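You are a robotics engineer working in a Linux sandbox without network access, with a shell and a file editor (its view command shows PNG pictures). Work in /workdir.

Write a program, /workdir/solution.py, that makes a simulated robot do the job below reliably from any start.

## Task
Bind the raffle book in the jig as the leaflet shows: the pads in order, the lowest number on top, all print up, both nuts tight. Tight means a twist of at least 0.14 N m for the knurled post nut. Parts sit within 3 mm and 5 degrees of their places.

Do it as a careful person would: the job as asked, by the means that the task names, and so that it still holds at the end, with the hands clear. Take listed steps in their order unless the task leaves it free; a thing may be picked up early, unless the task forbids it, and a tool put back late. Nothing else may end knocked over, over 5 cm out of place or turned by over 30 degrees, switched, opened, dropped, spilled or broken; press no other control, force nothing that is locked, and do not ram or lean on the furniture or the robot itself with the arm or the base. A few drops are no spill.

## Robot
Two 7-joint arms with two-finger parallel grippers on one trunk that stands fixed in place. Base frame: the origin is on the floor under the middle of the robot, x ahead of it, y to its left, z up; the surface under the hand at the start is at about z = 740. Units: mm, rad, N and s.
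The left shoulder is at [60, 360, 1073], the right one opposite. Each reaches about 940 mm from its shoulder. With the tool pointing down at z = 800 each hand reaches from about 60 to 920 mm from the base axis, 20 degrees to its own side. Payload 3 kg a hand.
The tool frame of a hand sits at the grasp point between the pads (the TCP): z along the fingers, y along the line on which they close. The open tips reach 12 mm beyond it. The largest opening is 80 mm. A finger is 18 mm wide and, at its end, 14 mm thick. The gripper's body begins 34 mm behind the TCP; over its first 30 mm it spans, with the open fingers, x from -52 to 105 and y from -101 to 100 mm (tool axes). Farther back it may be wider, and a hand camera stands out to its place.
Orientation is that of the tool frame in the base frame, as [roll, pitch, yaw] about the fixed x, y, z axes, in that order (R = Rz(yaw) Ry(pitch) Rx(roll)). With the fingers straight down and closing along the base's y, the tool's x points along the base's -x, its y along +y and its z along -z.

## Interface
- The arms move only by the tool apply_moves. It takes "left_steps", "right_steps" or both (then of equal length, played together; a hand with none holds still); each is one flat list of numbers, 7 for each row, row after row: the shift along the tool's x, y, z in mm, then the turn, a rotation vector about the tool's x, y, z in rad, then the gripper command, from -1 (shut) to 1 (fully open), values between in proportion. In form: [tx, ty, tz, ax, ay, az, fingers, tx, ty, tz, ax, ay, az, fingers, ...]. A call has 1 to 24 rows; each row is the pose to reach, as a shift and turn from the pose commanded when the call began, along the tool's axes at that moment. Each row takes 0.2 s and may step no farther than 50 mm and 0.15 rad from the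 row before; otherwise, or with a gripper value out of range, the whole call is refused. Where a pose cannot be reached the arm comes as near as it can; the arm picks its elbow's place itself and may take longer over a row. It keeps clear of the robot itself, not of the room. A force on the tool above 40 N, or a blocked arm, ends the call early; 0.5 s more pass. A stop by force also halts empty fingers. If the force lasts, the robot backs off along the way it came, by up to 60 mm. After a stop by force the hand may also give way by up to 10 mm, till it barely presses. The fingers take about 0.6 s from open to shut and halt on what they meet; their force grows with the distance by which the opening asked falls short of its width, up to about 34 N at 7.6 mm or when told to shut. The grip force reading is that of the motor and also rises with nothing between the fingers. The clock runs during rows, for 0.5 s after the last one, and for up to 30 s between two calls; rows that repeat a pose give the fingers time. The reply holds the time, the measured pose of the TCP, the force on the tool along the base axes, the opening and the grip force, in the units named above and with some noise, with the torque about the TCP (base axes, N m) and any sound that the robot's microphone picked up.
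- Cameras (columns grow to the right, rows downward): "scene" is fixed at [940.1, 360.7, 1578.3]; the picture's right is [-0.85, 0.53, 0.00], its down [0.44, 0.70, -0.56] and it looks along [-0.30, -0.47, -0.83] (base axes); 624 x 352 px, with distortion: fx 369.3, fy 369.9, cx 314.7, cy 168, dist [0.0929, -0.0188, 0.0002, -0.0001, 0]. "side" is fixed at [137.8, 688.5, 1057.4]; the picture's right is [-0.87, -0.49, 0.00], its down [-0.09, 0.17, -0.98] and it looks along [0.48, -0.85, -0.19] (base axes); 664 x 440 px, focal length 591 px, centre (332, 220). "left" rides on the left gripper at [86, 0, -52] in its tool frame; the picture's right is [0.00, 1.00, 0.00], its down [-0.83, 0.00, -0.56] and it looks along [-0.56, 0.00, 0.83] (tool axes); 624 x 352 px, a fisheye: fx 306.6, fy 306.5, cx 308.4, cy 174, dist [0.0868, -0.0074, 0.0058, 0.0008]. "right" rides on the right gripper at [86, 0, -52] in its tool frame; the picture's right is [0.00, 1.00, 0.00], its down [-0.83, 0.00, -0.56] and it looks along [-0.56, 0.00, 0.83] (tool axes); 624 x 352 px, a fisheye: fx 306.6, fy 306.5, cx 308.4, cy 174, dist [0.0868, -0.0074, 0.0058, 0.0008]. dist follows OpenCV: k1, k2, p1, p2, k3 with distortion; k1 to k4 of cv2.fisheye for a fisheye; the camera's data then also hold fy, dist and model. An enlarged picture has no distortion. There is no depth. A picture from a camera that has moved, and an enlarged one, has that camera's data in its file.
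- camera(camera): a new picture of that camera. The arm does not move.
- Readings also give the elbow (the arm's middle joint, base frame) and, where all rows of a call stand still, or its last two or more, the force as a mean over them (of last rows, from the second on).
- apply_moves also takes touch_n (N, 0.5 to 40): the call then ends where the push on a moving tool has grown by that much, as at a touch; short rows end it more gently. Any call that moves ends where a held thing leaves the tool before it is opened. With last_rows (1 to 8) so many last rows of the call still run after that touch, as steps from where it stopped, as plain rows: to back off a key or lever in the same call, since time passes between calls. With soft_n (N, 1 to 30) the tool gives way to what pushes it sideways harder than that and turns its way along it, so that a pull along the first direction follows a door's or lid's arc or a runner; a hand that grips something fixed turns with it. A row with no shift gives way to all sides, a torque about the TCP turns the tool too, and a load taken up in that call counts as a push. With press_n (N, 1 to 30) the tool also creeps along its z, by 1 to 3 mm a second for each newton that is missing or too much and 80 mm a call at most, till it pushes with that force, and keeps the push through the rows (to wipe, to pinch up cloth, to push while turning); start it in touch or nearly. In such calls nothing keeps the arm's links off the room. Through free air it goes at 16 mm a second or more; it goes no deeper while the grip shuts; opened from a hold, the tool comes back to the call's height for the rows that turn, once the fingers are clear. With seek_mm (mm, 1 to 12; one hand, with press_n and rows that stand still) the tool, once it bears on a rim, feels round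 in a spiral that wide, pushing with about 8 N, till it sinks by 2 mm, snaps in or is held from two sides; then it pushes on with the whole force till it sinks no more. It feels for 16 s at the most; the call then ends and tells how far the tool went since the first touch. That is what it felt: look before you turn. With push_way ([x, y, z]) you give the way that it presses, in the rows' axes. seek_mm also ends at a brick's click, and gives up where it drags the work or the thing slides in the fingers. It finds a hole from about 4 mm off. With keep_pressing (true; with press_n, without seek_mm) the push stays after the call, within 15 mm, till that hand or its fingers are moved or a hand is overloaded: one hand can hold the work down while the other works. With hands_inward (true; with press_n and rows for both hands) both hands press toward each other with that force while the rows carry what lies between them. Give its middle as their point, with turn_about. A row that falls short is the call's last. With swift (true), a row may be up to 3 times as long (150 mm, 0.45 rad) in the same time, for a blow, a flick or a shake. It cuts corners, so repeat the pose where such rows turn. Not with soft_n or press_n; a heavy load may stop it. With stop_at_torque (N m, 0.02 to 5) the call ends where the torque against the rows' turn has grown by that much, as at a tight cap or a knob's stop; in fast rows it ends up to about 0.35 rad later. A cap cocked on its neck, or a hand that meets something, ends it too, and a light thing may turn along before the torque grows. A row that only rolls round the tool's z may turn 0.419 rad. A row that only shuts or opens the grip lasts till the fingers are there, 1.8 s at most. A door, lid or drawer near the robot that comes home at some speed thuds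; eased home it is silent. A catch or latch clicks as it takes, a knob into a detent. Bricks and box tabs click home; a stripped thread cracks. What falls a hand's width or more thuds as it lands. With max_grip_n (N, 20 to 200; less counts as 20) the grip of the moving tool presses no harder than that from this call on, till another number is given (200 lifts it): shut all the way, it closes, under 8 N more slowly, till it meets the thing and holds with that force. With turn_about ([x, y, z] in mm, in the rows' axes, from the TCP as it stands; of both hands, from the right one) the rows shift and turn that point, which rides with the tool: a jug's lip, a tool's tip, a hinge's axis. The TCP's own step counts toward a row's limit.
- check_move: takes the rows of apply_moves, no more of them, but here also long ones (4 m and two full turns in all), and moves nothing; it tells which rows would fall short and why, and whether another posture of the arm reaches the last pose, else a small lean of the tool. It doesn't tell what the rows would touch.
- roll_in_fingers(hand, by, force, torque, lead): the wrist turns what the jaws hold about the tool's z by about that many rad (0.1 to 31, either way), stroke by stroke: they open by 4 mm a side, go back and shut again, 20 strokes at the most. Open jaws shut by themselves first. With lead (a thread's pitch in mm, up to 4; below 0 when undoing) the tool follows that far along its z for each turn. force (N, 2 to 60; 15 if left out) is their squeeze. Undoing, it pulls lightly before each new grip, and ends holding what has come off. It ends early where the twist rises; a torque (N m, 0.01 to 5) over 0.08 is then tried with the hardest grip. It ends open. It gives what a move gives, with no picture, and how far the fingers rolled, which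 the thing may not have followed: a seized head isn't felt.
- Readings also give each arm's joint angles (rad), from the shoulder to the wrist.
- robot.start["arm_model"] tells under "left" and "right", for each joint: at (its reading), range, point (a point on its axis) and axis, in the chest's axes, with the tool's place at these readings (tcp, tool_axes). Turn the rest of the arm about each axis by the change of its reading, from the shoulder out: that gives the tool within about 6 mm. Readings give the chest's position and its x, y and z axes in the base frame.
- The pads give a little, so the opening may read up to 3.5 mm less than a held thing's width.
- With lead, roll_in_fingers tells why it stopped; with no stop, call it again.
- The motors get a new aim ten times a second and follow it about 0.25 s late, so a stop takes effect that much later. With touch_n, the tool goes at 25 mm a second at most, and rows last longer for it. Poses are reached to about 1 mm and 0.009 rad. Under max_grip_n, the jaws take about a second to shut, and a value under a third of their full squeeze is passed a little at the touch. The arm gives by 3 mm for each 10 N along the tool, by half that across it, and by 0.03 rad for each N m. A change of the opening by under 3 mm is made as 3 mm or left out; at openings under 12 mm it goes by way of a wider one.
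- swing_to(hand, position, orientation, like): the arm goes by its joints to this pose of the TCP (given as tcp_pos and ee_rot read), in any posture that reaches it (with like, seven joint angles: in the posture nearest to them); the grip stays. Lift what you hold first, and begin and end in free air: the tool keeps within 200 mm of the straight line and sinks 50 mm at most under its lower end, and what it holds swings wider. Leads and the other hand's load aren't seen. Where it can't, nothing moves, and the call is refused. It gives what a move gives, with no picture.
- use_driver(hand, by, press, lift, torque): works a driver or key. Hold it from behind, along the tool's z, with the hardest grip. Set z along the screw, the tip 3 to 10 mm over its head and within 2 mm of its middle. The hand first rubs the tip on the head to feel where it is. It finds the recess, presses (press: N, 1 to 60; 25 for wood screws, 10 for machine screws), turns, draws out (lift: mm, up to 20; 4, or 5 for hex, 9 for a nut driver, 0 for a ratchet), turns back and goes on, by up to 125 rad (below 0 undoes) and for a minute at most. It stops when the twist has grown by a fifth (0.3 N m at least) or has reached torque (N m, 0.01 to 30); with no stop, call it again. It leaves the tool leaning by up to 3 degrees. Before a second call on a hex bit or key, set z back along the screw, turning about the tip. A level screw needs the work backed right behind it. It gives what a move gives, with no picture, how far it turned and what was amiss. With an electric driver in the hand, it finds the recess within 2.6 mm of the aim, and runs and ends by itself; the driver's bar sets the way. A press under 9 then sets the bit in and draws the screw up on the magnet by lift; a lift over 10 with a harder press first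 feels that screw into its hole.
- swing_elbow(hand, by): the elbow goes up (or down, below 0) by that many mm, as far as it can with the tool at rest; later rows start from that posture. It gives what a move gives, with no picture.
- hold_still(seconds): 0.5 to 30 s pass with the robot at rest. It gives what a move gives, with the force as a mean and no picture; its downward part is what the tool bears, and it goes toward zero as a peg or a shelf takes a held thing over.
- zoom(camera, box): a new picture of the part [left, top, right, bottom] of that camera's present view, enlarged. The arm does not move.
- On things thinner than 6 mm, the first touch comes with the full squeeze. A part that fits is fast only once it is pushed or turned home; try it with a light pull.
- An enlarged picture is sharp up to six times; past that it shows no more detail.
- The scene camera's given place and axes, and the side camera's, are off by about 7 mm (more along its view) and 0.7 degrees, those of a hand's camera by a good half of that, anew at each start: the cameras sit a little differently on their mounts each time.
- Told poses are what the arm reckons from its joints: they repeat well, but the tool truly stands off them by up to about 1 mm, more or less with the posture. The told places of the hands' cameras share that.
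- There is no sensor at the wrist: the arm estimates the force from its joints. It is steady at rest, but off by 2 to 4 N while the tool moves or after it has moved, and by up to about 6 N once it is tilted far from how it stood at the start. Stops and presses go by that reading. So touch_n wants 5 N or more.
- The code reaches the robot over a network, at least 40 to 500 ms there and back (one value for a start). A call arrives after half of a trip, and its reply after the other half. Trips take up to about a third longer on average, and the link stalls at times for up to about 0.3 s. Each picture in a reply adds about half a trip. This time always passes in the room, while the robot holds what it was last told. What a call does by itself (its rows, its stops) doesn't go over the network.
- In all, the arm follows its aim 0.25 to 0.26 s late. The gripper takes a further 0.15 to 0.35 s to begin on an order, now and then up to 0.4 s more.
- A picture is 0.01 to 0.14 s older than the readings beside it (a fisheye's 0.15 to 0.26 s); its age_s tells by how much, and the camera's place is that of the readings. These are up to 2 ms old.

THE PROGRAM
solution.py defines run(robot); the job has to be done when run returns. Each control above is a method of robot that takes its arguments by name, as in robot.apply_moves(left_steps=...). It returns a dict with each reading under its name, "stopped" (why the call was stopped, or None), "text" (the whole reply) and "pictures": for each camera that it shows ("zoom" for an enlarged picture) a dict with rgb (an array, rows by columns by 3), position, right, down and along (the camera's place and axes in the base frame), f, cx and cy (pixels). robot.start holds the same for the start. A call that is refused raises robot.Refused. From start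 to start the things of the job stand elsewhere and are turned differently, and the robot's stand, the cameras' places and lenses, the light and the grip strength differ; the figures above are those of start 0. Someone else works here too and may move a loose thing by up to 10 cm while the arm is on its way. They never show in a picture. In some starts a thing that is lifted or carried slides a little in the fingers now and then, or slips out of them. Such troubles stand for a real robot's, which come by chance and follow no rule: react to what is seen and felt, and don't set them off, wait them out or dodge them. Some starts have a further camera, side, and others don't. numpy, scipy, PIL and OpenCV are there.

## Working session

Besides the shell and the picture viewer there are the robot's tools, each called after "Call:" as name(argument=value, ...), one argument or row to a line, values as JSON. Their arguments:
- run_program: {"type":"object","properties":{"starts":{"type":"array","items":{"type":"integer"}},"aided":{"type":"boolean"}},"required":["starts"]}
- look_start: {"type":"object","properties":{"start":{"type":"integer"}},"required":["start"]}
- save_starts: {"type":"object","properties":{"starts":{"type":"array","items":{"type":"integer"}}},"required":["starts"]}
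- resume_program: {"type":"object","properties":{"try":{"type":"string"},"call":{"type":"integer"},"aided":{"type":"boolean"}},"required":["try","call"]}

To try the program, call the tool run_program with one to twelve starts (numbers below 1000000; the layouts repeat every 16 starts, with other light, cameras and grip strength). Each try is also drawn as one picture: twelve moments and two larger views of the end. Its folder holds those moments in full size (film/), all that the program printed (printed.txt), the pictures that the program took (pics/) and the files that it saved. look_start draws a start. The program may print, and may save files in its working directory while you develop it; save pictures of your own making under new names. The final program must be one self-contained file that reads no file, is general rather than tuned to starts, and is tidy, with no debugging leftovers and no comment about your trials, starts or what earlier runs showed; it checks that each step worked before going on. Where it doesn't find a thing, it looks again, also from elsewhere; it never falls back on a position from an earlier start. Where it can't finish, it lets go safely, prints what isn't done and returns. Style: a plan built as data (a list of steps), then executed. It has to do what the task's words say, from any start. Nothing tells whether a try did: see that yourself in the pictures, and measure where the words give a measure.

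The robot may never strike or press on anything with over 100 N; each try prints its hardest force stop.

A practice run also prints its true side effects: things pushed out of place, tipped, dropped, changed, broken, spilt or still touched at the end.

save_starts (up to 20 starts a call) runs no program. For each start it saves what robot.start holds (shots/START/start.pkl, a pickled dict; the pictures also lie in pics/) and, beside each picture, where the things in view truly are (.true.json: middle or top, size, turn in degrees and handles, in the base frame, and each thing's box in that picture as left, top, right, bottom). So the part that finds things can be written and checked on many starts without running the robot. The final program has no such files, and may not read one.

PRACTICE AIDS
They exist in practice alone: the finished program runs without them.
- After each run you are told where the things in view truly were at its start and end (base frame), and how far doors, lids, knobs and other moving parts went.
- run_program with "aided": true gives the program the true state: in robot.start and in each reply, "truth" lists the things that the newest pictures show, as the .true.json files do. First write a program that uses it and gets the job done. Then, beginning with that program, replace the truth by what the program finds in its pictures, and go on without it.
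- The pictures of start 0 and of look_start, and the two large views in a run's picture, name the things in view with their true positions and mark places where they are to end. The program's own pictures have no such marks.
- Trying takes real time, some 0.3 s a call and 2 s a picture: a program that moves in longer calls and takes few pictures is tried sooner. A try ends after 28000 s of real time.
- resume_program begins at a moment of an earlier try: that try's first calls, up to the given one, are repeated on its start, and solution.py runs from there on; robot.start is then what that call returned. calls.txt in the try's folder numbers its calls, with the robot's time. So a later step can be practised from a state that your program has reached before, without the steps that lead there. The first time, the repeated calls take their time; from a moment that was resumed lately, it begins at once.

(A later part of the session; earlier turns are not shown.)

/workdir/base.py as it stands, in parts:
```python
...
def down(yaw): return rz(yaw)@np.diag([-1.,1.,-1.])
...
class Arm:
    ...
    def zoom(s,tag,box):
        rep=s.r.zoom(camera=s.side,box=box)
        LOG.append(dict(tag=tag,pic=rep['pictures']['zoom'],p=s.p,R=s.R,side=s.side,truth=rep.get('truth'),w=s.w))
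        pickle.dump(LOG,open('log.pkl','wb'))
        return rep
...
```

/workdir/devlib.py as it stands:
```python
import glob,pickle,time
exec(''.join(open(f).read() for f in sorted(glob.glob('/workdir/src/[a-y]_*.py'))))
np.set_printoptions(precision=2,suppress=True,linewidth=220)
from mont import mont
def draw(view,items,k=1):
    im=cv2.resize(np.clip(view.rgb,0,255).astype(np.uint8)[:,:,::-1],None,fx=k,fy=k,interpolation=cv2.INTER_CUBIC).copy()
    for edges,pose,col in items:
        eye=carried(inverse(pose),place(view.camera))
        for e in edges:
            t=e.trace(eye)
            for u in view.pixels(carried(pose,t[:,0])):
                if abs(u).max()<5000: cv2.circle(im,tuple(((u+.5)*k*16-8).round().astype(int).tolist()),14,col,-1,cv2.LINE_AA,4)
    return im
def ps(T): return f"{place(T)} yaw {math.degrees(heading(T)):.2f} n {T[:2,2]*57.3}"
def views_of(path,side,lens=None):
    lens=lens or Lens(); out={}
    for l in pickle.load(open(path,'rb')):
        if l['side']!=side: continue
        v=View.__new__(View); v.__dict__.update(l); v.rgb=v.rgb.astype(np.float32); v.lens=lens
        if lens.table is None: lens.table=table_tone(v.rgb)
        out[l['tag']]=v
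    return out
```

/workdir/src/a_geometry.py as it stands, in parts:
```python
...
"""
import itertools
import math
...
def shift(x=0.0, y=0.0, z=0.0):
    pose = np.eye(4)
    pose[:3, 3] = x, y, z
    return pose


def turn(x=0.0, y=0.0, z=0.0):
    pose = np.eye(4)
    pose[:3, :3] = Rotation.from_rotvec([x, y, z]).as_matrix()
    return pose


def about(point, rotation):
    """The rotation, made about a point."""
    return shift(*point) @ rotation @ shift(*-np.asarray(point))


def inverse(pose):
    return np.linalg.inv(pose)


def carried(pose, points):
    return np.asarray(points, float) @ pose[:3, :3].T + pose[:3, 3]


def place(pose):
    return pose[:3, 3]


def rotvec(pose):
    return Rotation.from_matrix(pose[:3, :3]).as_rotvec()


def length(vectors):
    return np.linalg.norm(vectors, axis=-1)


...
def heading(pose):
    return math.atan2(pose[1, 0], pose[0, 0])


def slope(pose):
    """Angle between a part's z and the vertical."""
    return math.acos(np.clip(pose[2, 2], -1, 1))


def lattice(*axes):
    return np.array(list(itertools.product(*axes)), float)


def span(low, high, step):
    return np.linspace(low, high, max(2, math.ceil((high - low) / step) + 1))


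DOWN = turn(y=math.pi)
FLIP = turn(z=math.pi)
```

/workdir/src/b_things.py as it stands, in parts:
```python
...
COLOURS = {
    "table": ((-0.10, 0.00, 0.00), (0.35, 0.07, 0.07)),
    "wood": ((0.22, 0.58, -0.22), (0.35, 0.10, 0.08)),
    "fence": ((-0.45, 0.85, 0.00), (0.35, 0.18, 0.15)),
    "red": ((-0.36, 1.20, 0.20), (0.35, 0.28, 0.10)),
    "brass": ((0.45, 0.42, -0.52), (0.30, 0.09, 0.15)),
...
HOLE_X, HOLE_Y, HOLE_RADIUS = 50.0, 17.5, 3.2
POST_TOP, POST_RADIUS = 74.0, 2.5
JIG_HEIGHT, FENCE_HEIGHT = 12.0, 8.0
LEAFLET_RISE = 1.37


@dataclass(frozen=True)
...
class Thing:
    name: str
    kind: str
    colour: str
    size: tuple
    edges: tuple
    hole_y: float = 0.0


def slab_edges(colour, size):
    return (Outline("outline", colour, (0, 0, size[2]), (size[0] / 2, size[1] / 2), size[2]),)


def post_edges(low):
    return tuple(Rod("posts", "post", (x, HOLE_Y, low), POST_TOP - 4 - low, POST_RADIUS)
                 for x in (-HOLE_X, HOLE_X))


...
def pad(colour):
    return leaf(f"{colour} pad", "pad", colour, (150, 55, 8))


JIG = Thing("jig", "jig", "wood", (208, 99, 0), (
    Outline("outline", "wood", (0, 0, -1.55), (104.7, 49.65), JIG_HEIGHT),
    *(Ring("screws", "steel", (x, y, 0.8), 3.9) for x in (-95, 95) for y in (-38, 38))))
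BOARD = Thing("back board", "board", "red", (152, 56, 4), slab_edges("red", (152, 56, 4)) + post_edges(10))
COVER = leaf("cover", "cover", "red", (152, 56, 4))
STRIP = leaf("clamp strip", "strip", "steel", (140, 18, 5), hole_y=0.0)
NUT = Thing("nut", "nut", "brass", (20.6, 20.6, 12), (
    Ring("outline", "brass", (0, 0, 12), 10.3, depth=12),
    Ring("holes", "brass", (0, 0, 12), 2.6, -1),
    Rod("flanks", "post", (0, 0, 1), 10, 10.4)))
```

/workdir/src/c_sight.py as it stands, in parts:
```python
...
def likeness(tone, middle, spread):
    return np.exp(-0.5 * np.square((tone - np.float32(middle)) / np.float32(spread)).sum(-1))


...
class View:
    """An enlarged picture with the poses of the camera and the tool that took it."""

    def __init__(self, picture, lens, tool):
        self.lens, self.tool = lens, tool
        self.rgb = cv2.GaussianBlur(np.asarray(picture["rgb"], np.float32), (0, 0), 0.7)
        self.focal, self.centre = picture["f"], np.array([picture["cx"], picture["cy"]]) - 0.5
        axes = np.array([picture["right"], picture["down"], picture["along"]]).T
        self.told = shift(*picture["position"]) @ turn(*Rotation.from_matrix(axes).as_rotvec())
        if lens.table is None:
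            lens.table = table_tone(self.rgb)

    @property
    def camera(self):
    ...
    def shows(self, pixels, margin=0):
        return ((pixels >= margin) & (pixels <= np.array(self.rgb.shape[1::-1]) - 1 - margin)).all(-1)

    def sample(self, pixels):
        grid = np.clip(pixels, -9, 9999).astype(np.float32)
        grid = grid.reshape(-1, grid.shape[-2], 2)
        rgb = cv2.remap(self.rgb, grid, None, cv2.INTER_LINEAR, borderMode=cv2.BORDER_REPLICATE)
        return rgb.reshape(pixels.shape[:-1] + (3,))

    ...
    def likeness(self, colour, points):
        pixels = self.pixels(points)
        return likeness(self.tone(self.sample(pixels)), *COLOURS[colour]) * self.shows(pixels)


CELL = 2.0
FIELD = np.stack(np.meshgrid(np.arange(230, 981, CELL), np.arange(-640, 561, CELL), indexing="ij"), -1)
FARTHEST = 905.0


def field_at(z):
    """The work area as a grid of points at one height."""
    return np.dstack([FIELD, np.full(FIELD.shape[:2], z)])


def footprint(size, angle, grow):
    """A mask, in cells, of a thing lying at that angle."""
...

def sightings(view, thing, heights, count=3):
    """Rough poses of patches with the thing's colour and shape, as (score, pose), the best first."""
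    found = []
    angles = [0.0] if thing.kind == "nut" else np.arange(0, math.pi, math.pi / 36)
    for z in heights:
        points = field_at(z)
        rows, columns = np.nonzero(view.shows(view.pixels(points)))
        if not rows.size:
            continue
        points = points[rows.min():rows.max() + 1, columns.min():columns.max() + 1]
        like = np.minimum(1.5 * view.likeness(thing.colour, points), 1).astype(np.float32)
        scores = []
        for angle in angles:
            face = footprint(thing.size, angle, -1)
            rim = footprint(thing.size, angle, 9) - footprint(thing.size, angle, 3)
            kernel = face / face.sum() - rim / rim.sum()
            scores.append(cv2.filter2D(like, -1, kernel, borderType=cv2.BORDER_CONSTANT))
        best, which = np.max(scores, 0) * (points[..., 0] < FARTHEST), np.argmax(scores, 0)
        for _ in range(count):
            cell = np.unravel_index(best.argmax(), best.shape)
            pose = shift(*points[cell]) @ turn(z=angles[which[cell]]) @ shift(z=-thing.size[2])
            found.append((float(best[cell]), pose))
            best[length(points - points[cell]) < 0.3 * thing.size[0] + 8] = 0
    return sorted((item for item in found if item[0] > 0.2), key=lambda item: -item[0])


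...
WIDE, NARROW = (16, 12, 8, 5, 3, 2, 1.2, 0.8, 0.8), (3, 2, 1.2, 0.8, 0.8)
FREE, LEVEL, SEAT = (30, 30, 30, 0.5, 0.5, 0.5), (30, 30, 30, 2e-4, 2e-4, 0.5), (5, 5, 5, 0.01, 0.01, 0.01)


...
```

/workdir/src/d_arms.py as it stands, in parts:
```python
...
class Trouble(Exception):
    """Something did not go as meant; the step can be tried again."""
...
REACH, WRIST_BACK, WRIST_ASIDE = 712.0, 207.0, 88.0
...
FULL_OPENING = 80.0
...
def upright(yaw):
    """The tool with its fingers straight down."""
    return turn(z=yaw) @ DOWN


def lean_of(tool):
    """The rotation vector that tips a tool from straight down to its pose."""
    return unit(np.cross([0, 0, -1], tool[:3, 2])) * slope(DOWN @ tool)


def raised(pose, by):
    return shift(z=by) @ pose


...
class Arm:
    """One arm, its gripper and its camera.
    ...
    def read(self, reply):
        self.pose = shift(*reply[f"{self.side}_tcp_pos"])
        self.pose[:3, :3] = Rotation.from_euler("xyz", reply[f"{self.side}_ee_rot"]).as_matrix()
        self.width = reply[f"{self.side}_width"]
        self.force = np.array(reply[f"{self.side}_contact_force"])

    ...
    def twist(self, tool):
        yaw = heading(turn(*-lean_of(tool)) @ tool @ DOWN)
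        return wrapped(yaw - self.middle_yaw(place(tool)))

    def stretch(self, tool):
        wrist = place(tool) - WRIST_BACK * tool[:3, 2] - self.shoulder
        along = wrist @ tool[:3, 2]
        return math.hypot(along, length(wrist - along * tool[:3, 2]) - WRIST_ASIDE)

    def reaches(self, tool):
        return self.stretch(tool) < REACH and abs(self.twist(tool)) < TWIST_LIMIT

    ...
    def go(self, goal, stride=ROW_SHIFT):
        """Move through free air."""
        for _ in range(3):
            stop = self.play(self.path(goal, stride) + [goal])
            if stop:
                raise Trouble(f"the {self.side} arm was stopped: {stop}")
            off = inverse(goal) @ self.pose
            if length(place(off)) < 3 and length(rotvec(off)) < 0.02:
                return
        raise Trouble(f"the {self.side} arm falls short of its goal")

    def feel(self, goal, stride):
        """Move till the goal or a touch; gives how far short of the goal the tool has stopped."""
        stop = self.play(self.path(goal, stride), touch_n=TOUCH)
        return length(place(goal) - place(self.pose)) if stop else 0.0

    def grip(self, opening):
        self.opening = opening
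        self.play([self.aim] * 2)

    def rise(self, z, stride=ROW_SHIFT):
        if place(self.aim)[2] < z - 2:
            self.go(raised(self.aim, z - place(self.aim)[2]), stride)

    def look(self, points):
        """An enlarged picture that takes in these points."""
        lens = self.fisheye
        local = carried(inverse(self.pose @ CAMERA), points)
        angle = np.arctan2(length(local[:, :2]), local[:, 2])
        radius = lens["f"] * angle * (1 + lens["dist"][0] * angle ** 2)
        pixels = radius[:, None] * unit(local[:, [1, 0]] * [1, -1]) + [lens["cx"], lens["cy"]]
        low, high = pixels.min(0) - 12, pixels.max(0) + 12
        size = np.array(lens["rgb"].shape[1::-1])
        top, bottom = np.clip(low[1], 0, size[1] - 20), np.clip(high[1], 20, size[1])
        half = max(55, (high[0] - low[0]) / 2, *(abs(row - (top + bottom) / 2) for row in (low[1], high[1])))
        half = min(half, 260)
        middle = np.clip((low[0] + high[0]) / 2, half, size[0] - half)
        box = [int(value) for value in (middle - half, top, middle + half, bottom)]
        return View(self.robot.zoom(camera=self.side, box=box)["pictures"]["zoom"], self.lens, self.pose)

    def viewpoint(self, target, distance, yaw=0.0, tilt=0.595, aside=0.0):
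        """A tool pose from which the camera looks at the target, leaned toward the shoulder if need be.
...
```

```bash
cd /workdir && python - <<'EOF'
import re
s=open('src/c_sight.py').read()
s=s.replace('''    """An enlarged picture with the poses of the camera and the tool that took it."""

    def __init__(self, picture, lens, tool):
        self.lens, self.tool = lens, tool
''','''    """An enlarged picture with the poses of the camera and the tool that took it, and the tool's opening."""

    def __init__(self, picture, lens, tool, opening):
        self.lens, self.tool, self.opening = lens, tool, opening
''')
s=s.replace('''    def sample(self, pixels):''','''    def unhidden(self, pixels):
        """Which pixels show the room and not the hand itself."""
        mask = np.ones(self.rgb.shape[:2], np.uint8)
        for low, high in hand_boxes(self.opening)[:5]:
            corners = self.pixels(carried(self.tool, lattice(*zip(low - 3, high + 3))))
            cv2.fillConvexPoly(mask, cv2.convexHull(np.clip(corners, -9999, 9999).astype(np.int32)), 0)
        column, row = np.moveaxis(np.clip(pixels, 0, np.array(mask.shape[::-1]) - 1).astype(int), -1, 0)
        return self.shows(pixels) & (mask[row, column] > 0)

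    def sample(self, pixels):''')
s=s.replace('''FREE, LEVEL, SEAT = (30, 30, 30, 0.5, 0.5, 0.5), (30, 30, 30, 2e-4, 2e-4, 0.5), (5, 5, 5, 0.01, 0.01, 0.01)
''','''FREE = (30, 30, 30, 0.5, 0.5, 0.5)
LEVEL = (30, 30, 30, 2e-4, 2e-4, 0.5)
SLIDING = (30, 30, 0.01, 2e-4, 2e-4, 0.5)
SEAT = (5, 5, 5, 0.01, 0.01, 0.01)
''')
open('src/c_sight.py','w').write(s)
s=open('src/d_arms.py').read()
s=s.replace('''        return View(self.robot.zoom(camera=self.side, box=box)["pictures"]["zoom"], self.lens, self.pose)
''','''        picture = self.robot.zoom(camera=self.side, box=box)["pictures"]["zoom"]
        return View(picture, self.lens, self.pose, self.width)
''')
s=s.replace('''    def look(self, points):''','''    def travel(self, goal, height):
        """Go to a pose, crossing the table no lower than that height."""
        if length((place(goal) - place(self.aim))[:2]) > 6 or length(rotvec(inverse(self.aim) @ goal)) > 0.1:
            self.rise(height)
            if place(goal)[2] < height - 2:
                self.go(raised(goal, height - place(goal)[2]))
        self.go(goal)

    def look(self, points):''')
open('src/d_arms.py','w').write(s)
s=open('src/b_things.py').read()
s=s.replace('''    hole_y: float = 0.0

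''','''    hole_y: float = 0.0

    def corners(self, pose, margin=0.0):
        x, y = self.size[0] / 2 + margin, self.size[1] / 2 + margin
        return carried(pose, lattice((-x, x), (-y, y), (0, POST_TOP if self.kind == "board" else self.size[2])))

''')
s+='''

def hand_boxes(opening):
    """The hand as boxes in the tool frame, each as (low corner, high corner); the fingertips come first."""
    half = opening / 2
    return np.array([
        ((-9, half, -8), (9, half + 14, FINGERTIP)), ((-9, -half - 14, -8), (9, -half, FINGERTIP)),
        ((-10, half, -34), (10, half + 26, -8)), ((-10, -half - 26, -34), (10, -half, -8)),
        ((-26, -102, -44), (26, 102, -34)), ((-32, -102, -105), (32, 102, -44)),
        ((-52, -17, -80), (-28, 17, -38)), ((70, -15, -70), (105, 15, -33)), ((25, -6, -90), (80, 6, -50))], float)
'''
s=s.replace('''LEAFLET_RISE = 1.37
''','''LEAFLET_RISE = 1.37
FINGERTIP = 12.0
''')
open('src/b_things.py','w').write(s)
EOF
cat > src/e_room.py <<'EOF'
# ---------------------------------------------------------- room for the hand

LOW_THINGS, LYING_LEAVES = 12.0, 20.0


def hand_points(opening):
    """Points on the underside and the flanks of the hand, in the tool frame."""
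    points = []
    for low, high in hand_boxes(opening):
        xs, ys = span(low[0], high[0], 4.5), span(low[1], high[1], 4.5)
        layers = span(low[2], high[2], 20)
        points += [lattice(xs, ys, high[2:]), lattice(xs[[0, -1]], ys, layers), lattice(xs, ys[[0, -1]], layers)]
    return np.vstack(points)


def cells(points):
    index = np.rint((points[..., :2] - FIELD[0, 0]) / CELL).astype(int)
    return tuple(np.moveaxis(np.clip(index, 0, np.array(FIELD.shape[:2]) - 1), -1, 0))


def under(pose, half_x, half_y):
    """The cells that lie under a rectangle."""
    local = (FIELD - place(pose)[:2]) @ turn(z=heading(pose))[:2, :2]
    return (abs(local) <= (half_x, half_y)).all(-1)


class Ground:
    """How high the loose things stand over the table, cell by cell, as the pictures last showed it."""

    def __init__(self):
        self.heights = np.full(FIELD.shape[:2], np.nan)

    def note(self, view, table, leaves):
        """Take in a picture from above; leaves are the colours of the flat parts that still lie about."""
        pixels = view.pixels(field_at(table + 8))
        seen = view.unhidden(pixels)
        tone = view.tone(view.sample(pixels))
        heights = np.where(likeness(tone, *COLOURS["table"]) > 0.005, 0, LOW_THINGS).astype(np.uint8)
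        for colour in leaves:
            patch = (likeness(tone, *COLOURS[colour]) > 0.15).astype(np.uint8)
            patch = cv2.morphologyEx(patch, cv2.MORPH_OPEN, np.ones((3, 3), np.uint8))
            heights[cv2.morphologyEx(patch, cv2.MORPH_CLOSE, np.ones((5, 5), np.uint8)) > 0] = LYING_LEAVES
        self.heights[seen] = cv2.medianBlur(heights, 3)[seen]

    def leaflet_foot(self, jig):
        """The x at which the leaflet begins: the first long stretch behind the jig with no bare table."""
        band = self.heights[:, abs(FIELD[0, :, 1] - place(jig)[1]) < 190]
        taken, seen = (band > 0).sum(1), np.isfinite(band).sum(1)
        walled = (taken > 85) & (taken > 0.9 * seen) & (FIELD[:, 0, 0] > place(jig)[0] + 100)
        return FIELD[walled.argmax(), 0, 0] if walled.any() else FIELD[-1, 0, 0]


class Relief:
    """The heights of all that the hand has to keep clear of."""

    def __init__(self, heights):
        self.heights = heights.astype(np.float32)
        self.grown = cv2.dilate(self.heights, cv2.getStructuringElement(cv2.MORPH_ELLIPSE, (7, 7)))

    def clash(self, points):
        """How deep these points reach into things, and into the margin round them."""
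        index = cells(points)
        return [float(np.max(heights[index] - points[:, 2], initial=0)) for heights in (self.heights, self.grown)]


# -------------------------------------------------------------------- grasps

LEAF_OFFSET = 8.0
POST_GRIP = 60.0
TIP_GAP = 0.8


@dataclass(frozen=True)
class Grasp:
    """A way to take a part: the tool's pose in the part's frame, and the width that it closes on."""
    hold: np.ndarray
    width: float
    opening: float
    cost: float


def leaned_hold(thing, at, pitch, roll, gap):
    """The hold at that place, leaned, with its lowest fingertip gap mm over the part's underside.

    Gives None if a finger would not reach far enough down the part's flank.
    """
    width, thickness = thing.size[1:]
    tool = at @ turn(roll, pitch)
    tips = carried(tool, lattice((-7, 0, 7), (-width / 2, width / 2), (FINGERTIP,)))
    lift = gap - tips[:, 2].min()
    bite = thickness - lift - tips[2:4, 2].max()
    if bite < min(3.0, thickness / 2):
        return None
    contact = tool[:3, 2] * (FINGERTIP - bite / 2)
    return shift(-contact[0], -contact[1], lift) @ tool


def grasps(thing):
    """All ways to take a part, the plainest first."""
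    found = []
    if thing.kind == "board":
        for x, quarter, pitch in itertools.product((-HOLE_X, HOLE_X), range(4), np.arange(-3, 4) * 0.1):
            hold = shift(x, HOLE_Y, POST_GRIP) @ upright(quarter * math.pi / 2) @ turn(y=pitch)
            found.append(Grasp(hold, 2 * POST_RADIUS, 30, 3 * (quarter % 2 == 0) + 20 * abs(pitch)))
        return sorted(found, key=lambda grasp: grasp.cost)
    width = thing.size[1]
    if thing.kind == "nut":
        places = [(upright(yaw), 0) for yaw in np.arange(24) * math.tau / 24]
        rolls, gaps, openings = (0,), (1.5,), (width + 14, width + 7)
    else:
        offsets = (LEAF_OFFSET, -8, 24, -24, 38, -38, 50, -50, 58, -58)
        places = [(upright(yaw) @ shift(x), abs(x - LEAF_OFFSET) / 12) for yaw in (0, math.pi) for x in offsets]
        rolls, gaps, openings = np.arange(-6, 7) * 0.045, (TIP_GAP, -2.5, -5.5, -8.5), (width + 13,)
    for (at, cost), pitch, roll in itertools.product(places, np.arange(-7, 8) * 0.08, rolls):
        for gap in gaps:
            hold = leaned_hold(thing, at, pitch, roll, gap)
            if hold is not None:
                cost += 14 * abs(pitch) + 45 * abs(roll) + 0.5 * (gaps[0] - gap)
                found += [Grasp(hold, width, opening, cost + 2 * i) for i, opening in enumerate(openings)]
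                break
    return sorted(found, key=lambda grasp: grasp.cost)


def fit_for_mounting(thing, hold, seat):
    """Whether a part held like this can go straight to its seat on the back board."""
    if thing.kind == "board":
        return True
    lean = slope(DOWN @ hold)
    if thing.kind == "nut":
        return lean < 0.07 and length(place(hold)[:2]) < 3.0
    tips = carried(hold, lattice((-7, 7), (-thing.size[1] / 2, thing.size[1] / 2), (FINGERTIP,)))
    posts = lattice((-HOLE_X, HOLE_X), (HOLE_Y,), span(0, POST_TOP, 3))
    posts = carried(inverse(seat @ hold), posts)[:, None]
    low, high = hand_boxes(thing.size[1] + 13).transpose(1, 0, 2)
    fouled = ((posts > low - POST_RADIUS - 0.5) & (posts < high + POST_RADIUS + 0.5)).all(-1).any()
    return lean < 0.12 and abs(hold[0, 3]) < 26 and tips[:, 2].min() > -2.0 and not fouled

EOF
cat > src/f_work.py <<'EOF'
# ---------------------------------------------------------------------- plan


@dataclass(frozen=True)
class Step:
    """Bring one part to its seat, a pose in the back board's frame, by the named method of the Binder."""
    title: str
    thing: Thing
    seat: np.ndarray
    method: str


PADS_FROM_BELOW = ("orange", "blue", "green", "pink", "yellow", "white")


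def make_plan():
    plan = [Step("lay the back board in the jig", BOARD, shift(), "lay_in")]
    level = BOARD.size[2]
    for thing in (*map(pad, PADS_FROM_BELOW), COVER, STRIP):
        seat = shift(0, HOLE_Y - thing.hole_y, level)
        plan.append(Step(f"thread the {thing.name} on the posts", thing, seat, "thread"))
        level += thing.size[2]
    for side, x in (("left", -HOLE_X), ("right", HOLE_X)):
        plan.append(Step(f"tighten a nut on the {side} post", NUT, shift(x, HOLE_Y, level), "screw_on"))
    return plan


# ---------------------------------------------------------------------- work

TABLE_GUESS = 740.0
TRIES = 8
HOVER = 50.0
RELAY_COST = 12.0
CALIBRATION_VIEWS = ((380, 0, 0.595, 0), (250, 0, 0, 0), (250, 0, 0.5, 0.45), (250, 0, 0.5, -0.45),
                     (250, -1.5, 0.2, 0), (250, 1.5, 0.7, 0), (250, 3.0, 0.1, 0), (200, 1.6, 0, 0))
OVERVIEWS = ((600, 170, 0.0), (640, 60, 1.2), (460, 330, -0.8), (740, 260, 0.5), (420, 100, 2.0))
NUT_LEAD, NUT_TORQUE = 2.0, 0.2


class Binder:
    """Carries out the plan, and keeps what is known of the work."""

    def __init__(self, robot, plan):
        self.robot, self.plan, self.done = robot, plan, []
        self.arms = [Arm(robot, side) for side in ("left", "right")]
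        self.ground = Ground()
        self.table, self.jig, self.leaflet = TABLE_GUESS, None, FIELD[-1, 0, 0]
        self.overviews, self.last_seen = [], {}
        self.load = None

    # ---- moving about

    @property
    def post_top(self):
        return self.table + JIG_HEIGHT + POST_TOP

    @property
    def clear_height(self):
        return self.post_top + 45

    def park(self, arm):
        home = shift(480, arm.sign * 480, self.table + 280) @ upright(0)
        if length(place(arm.aim) - place(home)) > 20:
            arm.travel(home, self.clear_height)

    def send(self, arm, goal, opening=FULL_OPENING):
        """Move an empty hand to a pose, with the other out of its way."""
        for other in self.arms:
            if other is not arm:
                self.park(other)
        if goal is None:
            raise Trouble(f"the {arm.side} hand cannot get there")
        arm.opening = opening
        arm.travel(goal, self.clear_height)

    def nearest_arm(self, point):
        return min(self.arms, key=lambda arm: length(arm.shoulder - point))

    def relief(self, without=None):
        """The heights round the work; without is a (thing, pose) that is about to be taken."""
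        heights = self.table + np.nan_to_num(self.ground.heights, nan=LOW_THINGS)
        if without:
            thing, pose = without
            own = under(pose, thing.size[0] / 2 + 4, thing.size[1] / 2 + 4)
            if thing.kind == "nut":
                own = length(FIELD - place(pose)[:2]) < thing.size[0] / 2 + 4
            heights[own] = np.minimum(heights[own], max(self.table, place(pose)[2] - LOW_THINGS))
        top = place(self.jig)[2]
        heights[under(self.jig, 106, 51)] = top
        heights[under(self.jig, 84, 36) & ~under(self.jig, 44, 36)] = top + FENCE_HEIGHT
        for step in self.done:
            size = step.thing.size
            heights[under(self.jig @ step.seat, size[0] / 2 + 1, size[1] / 2 + 1)] = top + step.seat[2, 3] + size[2]
        if self.done:
            for x in (-HOLE_X, HOLE_X):
                heights[under(self.jig @ shift(x, HOLE_Y), 4, 4)] = self.post_top
        return Relief(np.maximum(heights, self.table + LEAFLET_RISE * (FIELD[..., 0] - self.leaflet + 3)))

    # ---- looking

    def look_down(self, arm, spot, distance, radius, yaw=0.0):
        self.send(arm, arm.viewpoint(spot, distance, yaw))
        view = arm.look(spot + lattice((-radius, 0, radius), (0,), (0,)) @ turn(z=heading(arm.pose) + math.pi / 2)[:3, :3].T)
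        lying = {step.thing.colour for step in self.plan[len(self.done):] if step.thing.kind != "nut"}
        self.ground.note(view, self.table, lying)
        return view

    def overview(self, arm, x, y, yaw):
        view = self.look_down(arm, np.array([x, arm.sign * y, self.table + 10]), 420, 400, yaw)
        self.overviews.append(view)
        return view

    def survey(self):
        """Look over the table, find the jig, and learn by it how each hand's camera sits."""
        for spot in OVERVIEWS:
            views = [self.overview(arm, *spot) for arm in self.arms]
            found = [item for view in views for item in sightings(view, JIG, [self.table + JIG_HEIGHT], 2)]
            for _, rough in sorted(found, key=lambda item: -item[0])[:2]:
                rough = rough if rough[0, 1] > 0 else rough @ FLIP
                if all(self.calibrate(arm, rough) for arm in reversed(self.arms)):
                    self.jig = self.arms[1].jig
                    self.table = np.mean([place(arm.jig)[2] for arm in self.arms]) - JIG_HEIGHT
                    self.leaflet = self.ground.leaflet_foot(self.jig)
                    return
        raise Trouble("the jig was not found")

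    def calibrate(self, arm, rough):
        views = []
        for spot in CALIBRATION_VIEWS:
            tool = arm.viewpoint(place(rough), *spot)
            if tool is not None and place(tool)[2] > self.clear_height - 10:
                self.send(arm, tool)
                views.append(arm.look(JIG.corners(rough, 12)))
        arm.lens.seat = np.eye(4)
        found = fit(JIG.edges, views, rough, WIDE, LEVEL, reseat=True)
        found = fit(JIG.edges, views, found.pose, NARROW, LEVEL, reseat=True)
        arm.jig = found.pose
        return found.support["outline"] > 0.4 and found.support["screws"] > 0.25

    def leads(self, thing):
        """Spots where a part may lie: where it was last seen, then what old and new overviews show."""
        if thing.name in self.last_seen:
            yield self.last_seen[thing.name]
        heights = [self.table + thing.size[2] + lift for lift in (0, LOW_THINGS)]
        fresh = ([self.overview(arm, *spot)] for spot in OVERVIEWS for arm in self.arms)
        for views in itertools.chain([self.overviews[-2:]], fresh):
            found = [item for view in views for item in sightings(view, thing, heights, self.leaflet)]
            tried = []
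            for _, rough in sorted(found, key=lambda item: -item[0]):
                if len(tried) < 2 and all(length(place(rough) - spot) > 60 for spot in tried):
                    tried.append(place(rough))
                    yield place(rough)

    def is_sound(self, thing, found):
        """Whether a fit shows that part, the right way up and not yet bound in."""
        bound = any(step.thing is thing and length(place(self.jig @ step.seat) - place(found.pose)) < 20
                    for step in self.done)
        height = place(found.pose)[2] - self.table
        return min(found.support.values()) > 0.45 and -6 < height < 100 and not bound

    def identify(self, view, thing):
        """The best fit of a part to what a view from above shows, or None."""
        fits = []
        lifts = (0, LOW_THINGS, 35, 60, 85)
        for _, rough in sightings(view, thing, [self.table + thing.size[2] + z for z in lifts], self.leaflet)[:6]:
            flips = [shift()] if thing.kind in ("nut", "strip") else [shift(), FLIP]
            fits += [fit(thing.edges, [view], rough @ flip, WIDE, LEVEL if thing is NUT else FREE) for flip in flips]
            sound = [found for found in fits if self.is_sound(thing, found)]
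            if sound:
                return max(sound, key=lambda found: sum(found.support.values())).pose
        return None

    def find(self, thing):
        for spot in self.leads(thing):
            spot = np.array([*spot[:2], self.table + 15])
            pose = self.identify(self.look_down(self.nearest_arm(spot), spot, 270, 175), thing)
            if pose is not None:
                self.last_seen[thing.name] = place(pose)
                return self.settled(thing, pose)
        raise Trouble(f"the {thing.name} is nowhere to be seen")

    def settled(self, thing, pose):
        """A fitted pose, made level if it nearly is; a nut near the table's height stands on the table."""
        if slope(pose) < 0.03:
            pose = shift(*place(pose)) @ turn(z=heading(pose))
        return pose

    def view_book(self, arm, tool):
        """Look at the jig with the tool turned as for mounting; gives the view and the jig's pose in it."""
        self.send(arm, raised(tool, self.post_top + 34 - place(tool)[2]))
        view = arm.look(JIG.corners(arm.jig, 4))
        found = fit(JIG.edges, [view], arm.jig, NARROW, LEVEL)
        return view, found.pose

    def aim_point(self, arm, step, grasp, goal):
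        """The part's seat as this hand's camera sees it from the mounting posture."""
        view, jig = self.view_book(arm, goal @ grasp.hold)
        if step.thing is not BOARD:
            posts = fit(post_edges(step.seat[2, 3] + 2), [view], jig, NARROW, SLIDING)
            if posts.support["posts"] < 0.3 or length(place(posts.pose) - place(jig)) > 3:
                raise Trouble("the posts are not where they belong")
            jig = posts.pose
        return jig @ inverse(self.jig) @ goal

    def in_hand(self, arm, thing, hold):
        """How the part really sits in the fingers."""
        expected = arm.pose @ inverse(hold)
        view = arm.look(thing.corners(expected, 3))
        found = fit(thing.edges, [view], expected, WIDE, LEVEL if thing is NUT else FREE)
        if found.support["outline"] < 0.35:
            raise Trouble(f"the {thing.name} does not sit in the fingers as expected")
        return inverse(found.pose) @ view.tool

    # ---- taking and setting down

    def mounting_goal(self, arm, step, hold):
        """The part's pose in the book if this hand can mount it with this hold, else None."""
        turns = {"nut": np.arange(8) * math.tau / 8, "strip": (0, math.pi)}.get(step.thing.kind, (0,))
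        seats = [step.seat @ turn(z=angle) for angle in turns]
        for seat in sorted(seats, key=lambda seat: abs(arm.twist(self.jig @ seat @ hold))):
            tool = self.jig @ seat @ hold
            if arm.reaches(tool) and arm.reaches(raised(tool, 90)) and fit_for_mounting(step.thing, hold, seat):
                return self.jig @ seat
        return None

    def choose_grasp(self, step, pose, shunned=()):
        """The best (arm, grasp) for a part that lies in that pose."""
        relief, points = self.relief((step.thing, pose)), {}
        best, lowest = None, math.inf
        for grasp in grasps(step.thing):
            if grasp.cost >= lowest:
                break
            tool = pose @ grasp.hold
            for arm in self.arms:
                if not (arm.reaches(tool) and arm.reaches(raised(tool, 100))):
                    continue
                if grasp.opening not in points:
                    points[grasp.opening] = hand_points(grasp.opening)
                hard, soft = relief.clash(carried(tool, points[grasp.opening]))
                cost = grasp.cost + 6 * hard + min(0.4 * soft, 5) + (arm.stretch(tool) / REACH) ** 4
                cost += 0.3 * abs(arm.twist(tool))
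                cost += 8 * sum(arm is other and np.allclose(grasp.hold, hold) for other, hold in shunned)
                if cost < lowest and self.mounting_goal(arm, step, grasp.hold) is None:
                    cost += RELAY_COST
                if cost < lowest:
                    best, lowest = (arm, grasp), cost
        if lowest > 70:
            raise Trouble(f"no hand can get at the {step.thing.name}")
        return best

    def take(self, arm, thing, pose, grasp):
        """Pick a part up and lift it clear."""
        self.send(arm, raised(pose @ grasp.hold, HOVER), grasp.opening)
        view = arm.look(thing.corners(pose, 12))
        found = fit(thing.edges, [view], pose, WIDE, LEVEL if thing is NUT else FREE)
        if min(found.support.values()) < 0.3 or length(thing.corners(found.pose) - thing.corners(pose)).max() > 8:
            raise Trouble(f"the {thing.name} no longer lies where it was seen")
        tool = self.settled(thing, found.pose) @ grasp.hold
        arm.go(raised(tool, 24), 20)
        short = arm.feel(tool, 3)
        if short > 2.5:
            raise Trouble(f"the fingers met something beside the {thing.name}")
        if short:
            arm.go(raised(arm.aim, 0.8))
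        arm.grip(0)
        if not grasp.width - 4 < arm.width < grasp.width + 3:
            raise Trouble(f"the fingers did not close on the {thing.name}")
        self.load = arm, thing, inverse(found.pose) @ arm.pose
        arm.go(raised(arm.aim, 20), 8)

    def carry(self, pose):
        """Bring the held part over a pose."""
        arm, thing, hold = self.load
        floor = self.post_top + 14 if self.done else self.table + 45
        goal = raised(pose, max(0.0, floor - place(pose)[2])) @ hold
        arm.travel(goal, place(goal)[2])

    def release(self):
        arm, thing, hold = self.load
        self.last_seen[thing.name] = place(arm.pose @ inverse(hold))
        arm.grip(min(arm.width + 14, FULL_OPENING) if thing is not BOARD else 30)
        self.load = None
        arm.go(raised(arm.aim, 20), 10)

    def free_spot(self, step):
        """A pose on the bare table where the held part can be left, to be taken again more squarely."""
        arm, thing, hold = self.load
        relief, points = self.relief(), hand_points(arm.width + 14)
        taken = (relief.heights > self.table + 1).astype(np.float32)
        middle = place(self.jig)[:2] - (150, 0)
        options = []
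        for yaw in heading(self.jig) + np.array([0, 0.5, -0.5]):
            room = footprint((thing.size[0] + 20, thing.size[1] + (20 if thing is NUT else 50)), yaw, 0)
            free = cv2.filter2D(taken, -1, room, borderType=cv2.BORDER_REPLICATE) < 0.5
            spots = FIELD[::5, ::5][free[::5, ::5]]
            options += [(length(spot - middle) + 60 * abs(yaw - heading(self.jig)), *spot, yaw) for spot in spots]
        plain = [grasp for grasp in grasps(thing) if grasp.cost < 0.5]
        for _, x, y, yaw in sorted(options)[:400]:
            for extra in np.arange(8) * math.tau / 8 if thing is NUT else (0, math.pi):
                pose = shift(x, y, self.table) @ turn(z=yaw + extra)
                tool = pose @ hold
                lowest = carried(tool, points)[:, 2].min()
                if not arm.reaches(tool) or relief.clash(carried(raised(tool, max(0, self.table - lowest)), points))[1] > 1:
                    continue
                if any(other.reaches(pose @ grasp.hold) and self.mounting_goal(other, step, grasp.hold) is not None
                       and relief.clash(carried(pose @ grasp.hold, points))[1] < 1
                       for grasp in plain for other in self.arms):
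                    return pose
        raise Trouble(f"there is no free spot for the {thing.name}")

    def set_aside(self, step):
        arm, thing, hold = self.load
        pose = self.free_spot(step)
        self.carry(pose)
        arm.go(raised(pose, 22) @ hold)
        if not arm.feel(raised(pose, 9) @ hold, 4):
            arm.feel(raised(pose, -1.5) @ hold, 1.5)
        self.release()

    # ---- mounting

    def regard_load(self):
        arm, thing, hold = self.load
        self.load = arm, thing, self.in_hand(arm, thing, hold)
        return self.load[2]

    def lay_in(self, step, goal):
        """Lower the back board between the fences."""
        arm = self.load[0]
        for nudge in ((0, 0), (0, 0), (0.6, 0.6), (-0.6, -0.6), (0.6, -0.6), (-0.6, 0.6)):
            arm.go(raised(goal, FENCE_HEIGHT + 6) @ self.load[2], 15)
            tool = goal @ shift(*nudge) @ self.regard_load()
            arm.go(raised(tool, FENCE_HEIGHT + 3))
            if arm.feel(raised(tool, -0.5), 1.0) < 3:
                return self.release()
            arm.go(raised(arm.aim, 8))
        raise Trouble("the back board does not go in between the fences")

    def thread(self, step, goal):
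        """Bring a leaf's holes over the posts and slide it down."""
        arm = self.load[0]
        tips = POST_TOP - step.seat[2, 3]
        for nudge in ((0, 0), (0, 0), (1.2, 0), (-1.2, 0), (0, 1.2), (0, -1.2)):
            hold = self.load[2]
            tool = goal @ shift(*nudge) @ hold
            arm.go(raised(tool, tips + 4))
            if not arm.feel(raised(tool, tips - 10), 1.5) and slope(inverse(hold) @ self.regard_load()) < 0.035:
                if not arm.feel(raised(tool, 4), 5) and arm.feel(raised(tool, -1), 1.0) < 3:
                    return self.release()
            arm.go(raised(tool, tips + 12), 6)
            if not fit_for_mounting(step.thing, self.regard_load(), inverse(self.jig) @ goal):
                break
        raise Trouble(f"the {step.thing.name} does not go down the posts")

    def screw_on(self, step, goal):
        raise SystemExit

    def is_mounted(self, arm, step, goal):
        thing = step.thing
        view, jig = self.view_book(arm, arm.aim)
        goal = jig @ inverse(self.jig) @ goal
        found = fit(thing.edges, [view], goal, WIDE, LEVEL if thing is NUT else FREE)
        off = inverse(goal) @ found.pose
        return found.support["outline"] > 0.4 and length(place(off)) < 2.5 and slope(off) < 0.025

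    # ---- steps

    def attempt(self, step, shunned):
        """One try at a step; gives whether the part is now in its seat."""
        thing = step.thing
        pose = self.find(thing)
        arm, grasp = self.choose_grasp(step, pose, shunned)
        goal = self.mounting_goal(arm, step, grasp.hold)
        aimed = None if goal is None else self.aim_point(arm, step, grasp, goal)
        shunned.append((arm, grasp.hold))
        self.take(arm, thing, pose, grasp)
        shunned.pop()
        if goal is not None:
            self.carry(goal)
        hold = self.regard_load()
        if goal is None or not fit_for_mounting(thing, hold, inverse(self.jig) @ goal):
            self.set_aside(step)
            return False
        getattr(self, step.method)(step, aimed)
        return self.is_mounted(arm, step, goal)

    def recover(self, step):
        """Put down whatever is still held, and draw the hands up."""
        if self.load:
            arm, thing, hold = self.load
            self.last_seen[thing.name] = place(arm.pose @ inverse(hold))
            if arm.width > 3:
                self.set_aside(step)
        self.load = None
        for arm in self.arms:
            arm.rise(self.clear_height, 20)

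    def carry_out(self, step):
        shunned = []
        for _ in range(TRIES):
            try:
                if self.attempt(step, shunned):
                    self.done.append(step)
                    return True
            except Trouble as trouble:
                print(f"{step.title}: {trouble}")
                self.recover(step)
        return False


def run(robot):
    plan = make_plan()
    binder = Binder(robot, plan)
    binder.survey()
    for step in plan:
        if not binder.carry_out(step):
            break
    for arm in binder.arms:
        binder.park(arm)
    for step in plan[len(binder.done):]:
        print(f"not done: {step.title}")
EOF
python - <<'EOF'
s=open('/workdir/src/c_sight.py').read()
s=s.replace('def sightings(view, thing, heights, count=3):','def sightings(view, thing, heights, farthest):')
s=s.replace('(points[..., 0] < FARTHEST)','(points[..., 0] < farthest)').replace('for _ in range(count):','for _ in range(3):').replace('FARTHEST = 905.0\n','')
open('/workdir/src/c_sight.py','w').write(s)
s=open('/workdir/src/f_work.py').read()
s=s.replace('sightings(view, JIG, [self.table + JIG_HEIGHT], 2)','sightings(view, JIG, [self.table + JIG_HEIGHT], self.leaflet)')
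open('/workdir/src/f_work.py','w').write(s)
s=open('/workdir/src/e_room.py').read()
s=s.replace('''    for (at, cost), pitch, roll in itertools''','''    for (at, base), pitch, roll in itertools''').replace('cost += 14 * abs(pitch)','cost = base + 14 * abs(pitch)')
s=s.replace('def grasps(thing):','@functools.cache\ndef grasps(thing):')
open('/workdir/src/e_room.py','w').write(s)
s=open('/workdir/src/a_geometry.py').read()
s=s.replace('import itertools','import functools\nimport itertools')
open('/workdir/src/a_geometry.py','w').write(s)
EOF
cat > exp/dev.py <<'EOF'
# ---- dev hooks
import os,pickle,time,traceback,json
np.set_printoptions(precision=2,suppress=True,linewidth=220)
RESUME=None
STOP_AFTER=None
_LOG=open('log.txt','w',buffering=1); _S=dict(t=0,n=0,calls=0,truth={},view=0,depth=0)
def log(*a): print(f"[{_S['calls']:3d} t{_S['t']:6.1f}]"+'  '*_S['depth'],*a,file=_LOG)
def ps(T): return f"{place(T)} yaw {math.degrees(heading(T)):.2f} n {T[:2,2]*57.3}"
class Spy:
    def __init__(s,r): s.r=r; s.start=r.start; s.Refused=r.Refused
    def __getattr__(s,name):
        f=getattr(s.r,name)
        def g(**k):
            rep=f(**k); _S['calls']+=1; _S['t']=rep.get('t',_S['t'])
            if rep.get('truth'): _S['truth']=rep['truth']
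            if name not in('zoom','camera'):
                side=k.get('hand') or ('left' if 'left_steps' in k else 'right')
                opt={a:b for a,b in k.items() if not a.endswith('_steps')}
                ex=' | '.join(l for l in rep['text'].split('\n') if not l.startswith(('t:','left_','right_','chest','right joints','left joints')))
                log(' .',name[:4],side[0],len(k.get(side+'_steps',[]))//7,opt or '',rep[side+'_tcp_pos'],'F',rep[side+'_contact_force'],'w',rep[side+'_width'],ex[:400], *(['T',rep[side+'_ft_torque']] if opt else []))
            return rep
        return g
def _wrap(cls,name,show=lambda a,r:''):
    f=getattr(cls,name)
    def g(self,*a,**k):
        log(name,*[x.name if isinstance(x,Thing) else x.side if isinstance(x,Arm) else x.title if isinstance(x,Step) else '' for x in a]); _S['depth']+=1; t=time.process_time()
        try: r=f(self,*a,**k)
        except Trouble as e: log('TROUBLE',e); raise
        finally: _S['depth']-=1
        s=show(a,r)
        if s: log('=>',name,s,f'cpu {time.process_time()-t:.1f}')
        return r
    setattr(cls,name,g)
def _pose(a,r): return 'None' if r is None else ps(r)
_wrap(Binder,'calibrate',lambda a,r:f"{r} {ps(a[0].jig)} seat {place(a[0].lens.seat)} {rotvec(a[0].lens.seat)*1000}")
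for _n in ('find','aim_point','free_spot'): _wrap(Binder,_n,_pose)
_wrap(Binder,'in_hand',lambda a,r:f"{place(r)} lean {np.degrees(lean_of(r))} yaw {math.degrees(heading(r@DOWN)):.2f}")
_wrap(Binder,'choose_grasp',lambda a,r:f"{r[0].side} {place(r[1].hold)} lean {np.degrees(lean_of(r[1].hold))} yaw {math.degrees(heading(r[1].hold@DOWN)):.0f} cost {r[1].cost:.1f} open {r[1].opening}")
_wrap(Binder,'is_mounted',lambda a,r:str(r))
for _n in ('take','set_aside','lay_in','thread','screw_on','recover','attempt'): _wrap(Binder,_n)
_look=Arm.look
def look(self,points):
    v=_look(self,points); _S['view']+=1; v.number=_S['view']
    with open('views.pkl','ab') as f: pickle.dump(dict(number=v.number,call=_S['calls'],side=self.side,told=v.told,tool=v.tool,opening=v.opening,focal=v.focal,centre=v.centre,seat=self.lens.seat,table=self.lens.table,truth=_S['truth'],
        jpg=cv2.imencode('.jpg',v.rgb.round().astype(np.uint8)[:,:,::-1],[cv2.IMWRITE_JPEG_QUALITY,97,cv2.IMWRITE_JPEG_SAMPLING_FACTOR,cv2.IMWRITE_JPEG_SAMPLING_FACTOR_444])[1]),f)
    return v
Arm.look=look
_fit=fit
def fit(edges,views,guess,*a,**k):
    r=_fit(edges,views,guess,*a,**k); _S['n']+=1
    log(f"fit#{_S['n']} v{views[-1].number} {edges[0].colour}",ps(r.pose),{n:round(s,2) for n,s in r.support.items()})
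    with open('fits.pkl','ab') as f: pickle.dump(dict(n=_S['n'],views=[v.number for v in views],edges=[(type(e).__name__,e.__dict__) for e in edges],guess=guess,pose=r.pose,args=a,kw=k,support=r.support),f)
    return r
_carry_out=Binder.carry_out
def carry_out(self,step):
    i=len(self.done)
    if STOP_AFTER is not None and i>STOP_AFTER: return False
    st=dict(table=self.table,jig=self.jig,leaflet=self.leaflet,last_seen=self.last_seen,ground=self.ground.heights.astype(np.float16),calls=_S['calls'],
            arms=[dict(seat=a.lens.seat,table=a.lens.table,jig=a.jig,opening=a.opening) for a in self.arms])
    pickle.dump(st,open(f'state{i}.pkl','wb')); log('==== STEP',i,step.title,'leaflet',self.leaflet,'table',self.table)
    r=_carry_out(self,step)
    for t in _S['truth'] or []:
        if step.thing.name.split()[0] in t['name']: log('truth',t)
    return r
Binder.carry_out=carry_out
_run=run
def run(robot):
    spy=Spy(robot)
    if RESUME:
        st=pickle.load(open(f'/workdir/runs/{RESUME[0]}/state{RESUME[1]}.pkl','rb'))
        spy.start={**pickle.load(open('/workdir/shots/0/start.pkl','rb')),**{k:v for k,v in robot.start.items() if k!='pictures'}}
        if 'left_tcp_pos' not in robot.start: spy.start.update({k:v for k,v in robot.hold_still(seconds=0.5).items() if k!='pictures'})
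        def survey(self):
            self.table,self.jig,self.leaflet,self.last_seen=st['table'],st['jig'],st['leaflet'],st['last_seen']; self.ground.heights=st['ground'].astype(float)
            for a,s in zip(self.arms,st['arms']): a.lens.seat,a.lens.table,a.jig,a.opening=s['seat'],s['table'],s['jig'],s['opening']
        Binder.survey=survey
        inner=Binder.carry_out
        def skip(self,step):
            if len(self.done)<RESUME[1]: self.done.append(step); return True
            return inner(self,step)
        Binder.carry_out=skip
    try: _run(spy)
    except BaseException: log(traceback.format_exc()); print(traceback.format_exc()[-600:])
EOF
cat > build.py <<'EOF'
import glob,sys
parts=sorted(glob.glob('/workdir/src/[a-y]_*.py'))+[a for a in sys.argv[1:] if '=' not in a]
text='\n'.join(open(f).read().rstrip('\n')+'\n' for f in parts)
text+=''.join(a+'\n' for a in sys.argv[1:] if '=' in a)
open('/workdir/solution.py','w').write(text); compile(text,'solution.py','exec')
EOF
cat > t4.py <<'EOF'
from devlib import *
for th in (BOARD,pad('white'),COVER,STRIP,NUT):
    t=time.time(); g=grasps(th); print(th.name,len(g),round(time.time()-t,2),[(place(x.hold),round(x.cost,2)) for x in g[:3]])
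print(len(hand_points(68)))
for st in make_plan(): print(st.title,[fit_for_mounting(st.thing,g.hold,st.seat) for g in grasps(st.thing)[:6]])
EOF
python t4.py; python build.py exp/dev.py STOP_AFTER=9
```

```text
back board 56 0.0 [(array([-50. ,  17.5,  60. ]), np.float64(0.0)), (array([-50. ,  17.5,  60. ]), np.float64(0.0)), (array([50. , 17.5, 60. ]), np.float64(0.0))]
white pad 2900 0.18 [(array([-8. ,  0. , 12.8]), np.float64(0.0)), (array([ 8. , -0. , 12.8]), np.float64(0.0)), (array([-8.69,  0.  , 13.32]), np.float64(1.12))]
cover 2060 0.2 [(array([-8. ,  0. , 12.8]), np.float64(0.0)), (array([ 8. , -0. , 12.8]), np.float64(0.0)), (array([-8.85,  0.  , 13.32]), np.float64(1.12))]
clamp strip 3900 0.15 [(array([-8. ,  0. , 12.8]), np.float64(0.0)), (array([ 8. , -0. , 12.8]), np.float64(0.0)), (array([-8.81,  0.  , 13.32]), np.float64(1.12))]
nut 720 0.01 [(array([-0. ,  0. , 13.5]), np.float64(0.0)), (array([-0. , -0. , 13.5]), np.float64(0.0)), (array([-0. , -0. , 13.5]), np.float64(0.0))]
3132
lay the back board in the jig [True, True, True, True, True, True]
thread the orange pad on the posts [True, True, True, False, True, False]
thread the blue pad on the posts [True, True, True, False, True, False]
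thread the green pad on the posts [True, True, True, False, True, False]
thread the pink pad on the posts [True, True, True, False, True, False]
thread the yellow pad on the posts [True, True, True, True, True, True]
thread the white pad on the posts [True, True, True, True, True, True]
thread the cover on the posts [True, True, True, True, True, True]
thread the clamp strip on the posts [True, True, True, True, True, True]
tighten a nut on the left post [np.True_, np.True_, np.True_, np.True_, np.True_, np.True_]
tighten a nut on the right post [np.True_, np.True_, np.True_, np.True_, np.True_, np.True_]
```

Call:
run_program(
  starts=[1],
  aided=true,
)

```text
start 1: the program ran to its end; ended at 661 s after 446 calls; force stops 0; side effects: raffle nut is still touched; picture: runs/011_start1/film.png
truly, at the start (base frame, mm): back board with posts middle [456.0, 78.0, 785.0], turned 33.0 degrees; orange ticket pad middle [600.0, -406.0, 756.0], turned -81.0 degrees; blue ticket pad middle [695.0, 154.0, 756.0], turned -93.0 degrees; green ticket pad middle [514.0, -417.0, 756.0], turned -82.0 degrees; pink ticket pad middle [608.0, 156.0, 756.0], turned -90.0 degrees; yellow ticket pad middle [687.0, -395.0, 756.0], turned -85.0 degrees; white ticket pad middle [782.0, 152.0, 756.0], turned -90.0 degrees; lettered cover board middle [773.0, -385.0, 754.0], turned -83.0 degrees; clamp strip middle [743.0, -149.0, 754.0], turned -80.0 degrees; knurled post nut middle [730.0, -45.0, 746.0], turned -29.0 degrees; knurled post nut middle [488.0, -126.0, 746.0], turned -44.0 degrees; strip rest middle [743.0, -149.0, 746.0], turned -80.0 degrees; pad rest middle [651.0, 155.0, 746.0], turned -91.0 degrees; pad rest middle [643.0, -401.0, 746.0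], turned -83.0 degrees; leaflet middle [974.0, -120.0, 873.0], turned -90.0 degrees
truly, at the end (base frame, mm): back board with posts middle [605.0, -121.0, 789.0], turned -90.0 degrees; orange ticket pad middle [605.0, -121.0, 760.0], turned -90.0 degrees; blue ticket pad middle [606.0, -121.0, 768.0], turned -90.0 degrees; green ticket pad middle [606.0, -120.0, 776.0], turned -90.0 degrees; pink ticket pad middle [606.0, -121.0, 784.0], turned -90.0 degrees; yellow ticket pad middle [606.0, -120.0, 792.0], turned -90.0 degrees; white ticket pad middle [606.0, -121.0, 800.0], turned -90.0 degrees; lettered cover board middle [605.0, -121.0, 806.0], turned -90.0 degrees; clamp strip middle [623.0, -122.0, 810.0], turned -90.0 degrees; knurled post nut middle [623.0, -69.0, 846.0], turned -9.0 degrees; knurled post nut middle [488.0, -126.0, 746.0], turned -44.0 degrees; strip rest middle [744.0, -148.0, 746.0], turned -80.0 degrees; pad rest middle [651.0, 155.0, 746.0], turned -91.0 degrees; leaflet middle [974.0, -120.0, 873.0], turned -90.0 degrees; pad rest middle [643.0, -401.0, 746.0], turned -83.0 degrees
lay the back board in the jig: the part slipped out of the fingers
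lay the back board in the jig: the back board does not go in between the fences
tighten a nut on the left post: the part slipped out of the fingers
~~~~~~~~~~~~~^^^^^^
  File "solution.py", line 1233, in carry_out
    r=_carry_out(self,step)
  File "solution.py", line 1152, in carry_out
    if self.attempt(step, shunned):
       ~~~~~~~~~~~~^^^^^^^^^^^^^^^
  File "solution.py", line 1199, in g
    try: r=f(self,*a,**k)
           ~^^^^^^^^^^^^^
  File "solution.py", line 1134, in attempt
    getattr(self, step.method)(step, aimed)
    ~~~~~~~~~~~~~~~~~~~~~~~~~~^^^^^^^^^^^^^
  File "solution.py", line 1199, in g
    try: r=f(self,*a,**k)
           ~^^^^^^^^^^^^^
  File "solution.py", line 1106, in screw_on
    raise SystemExit
SystemExit
```

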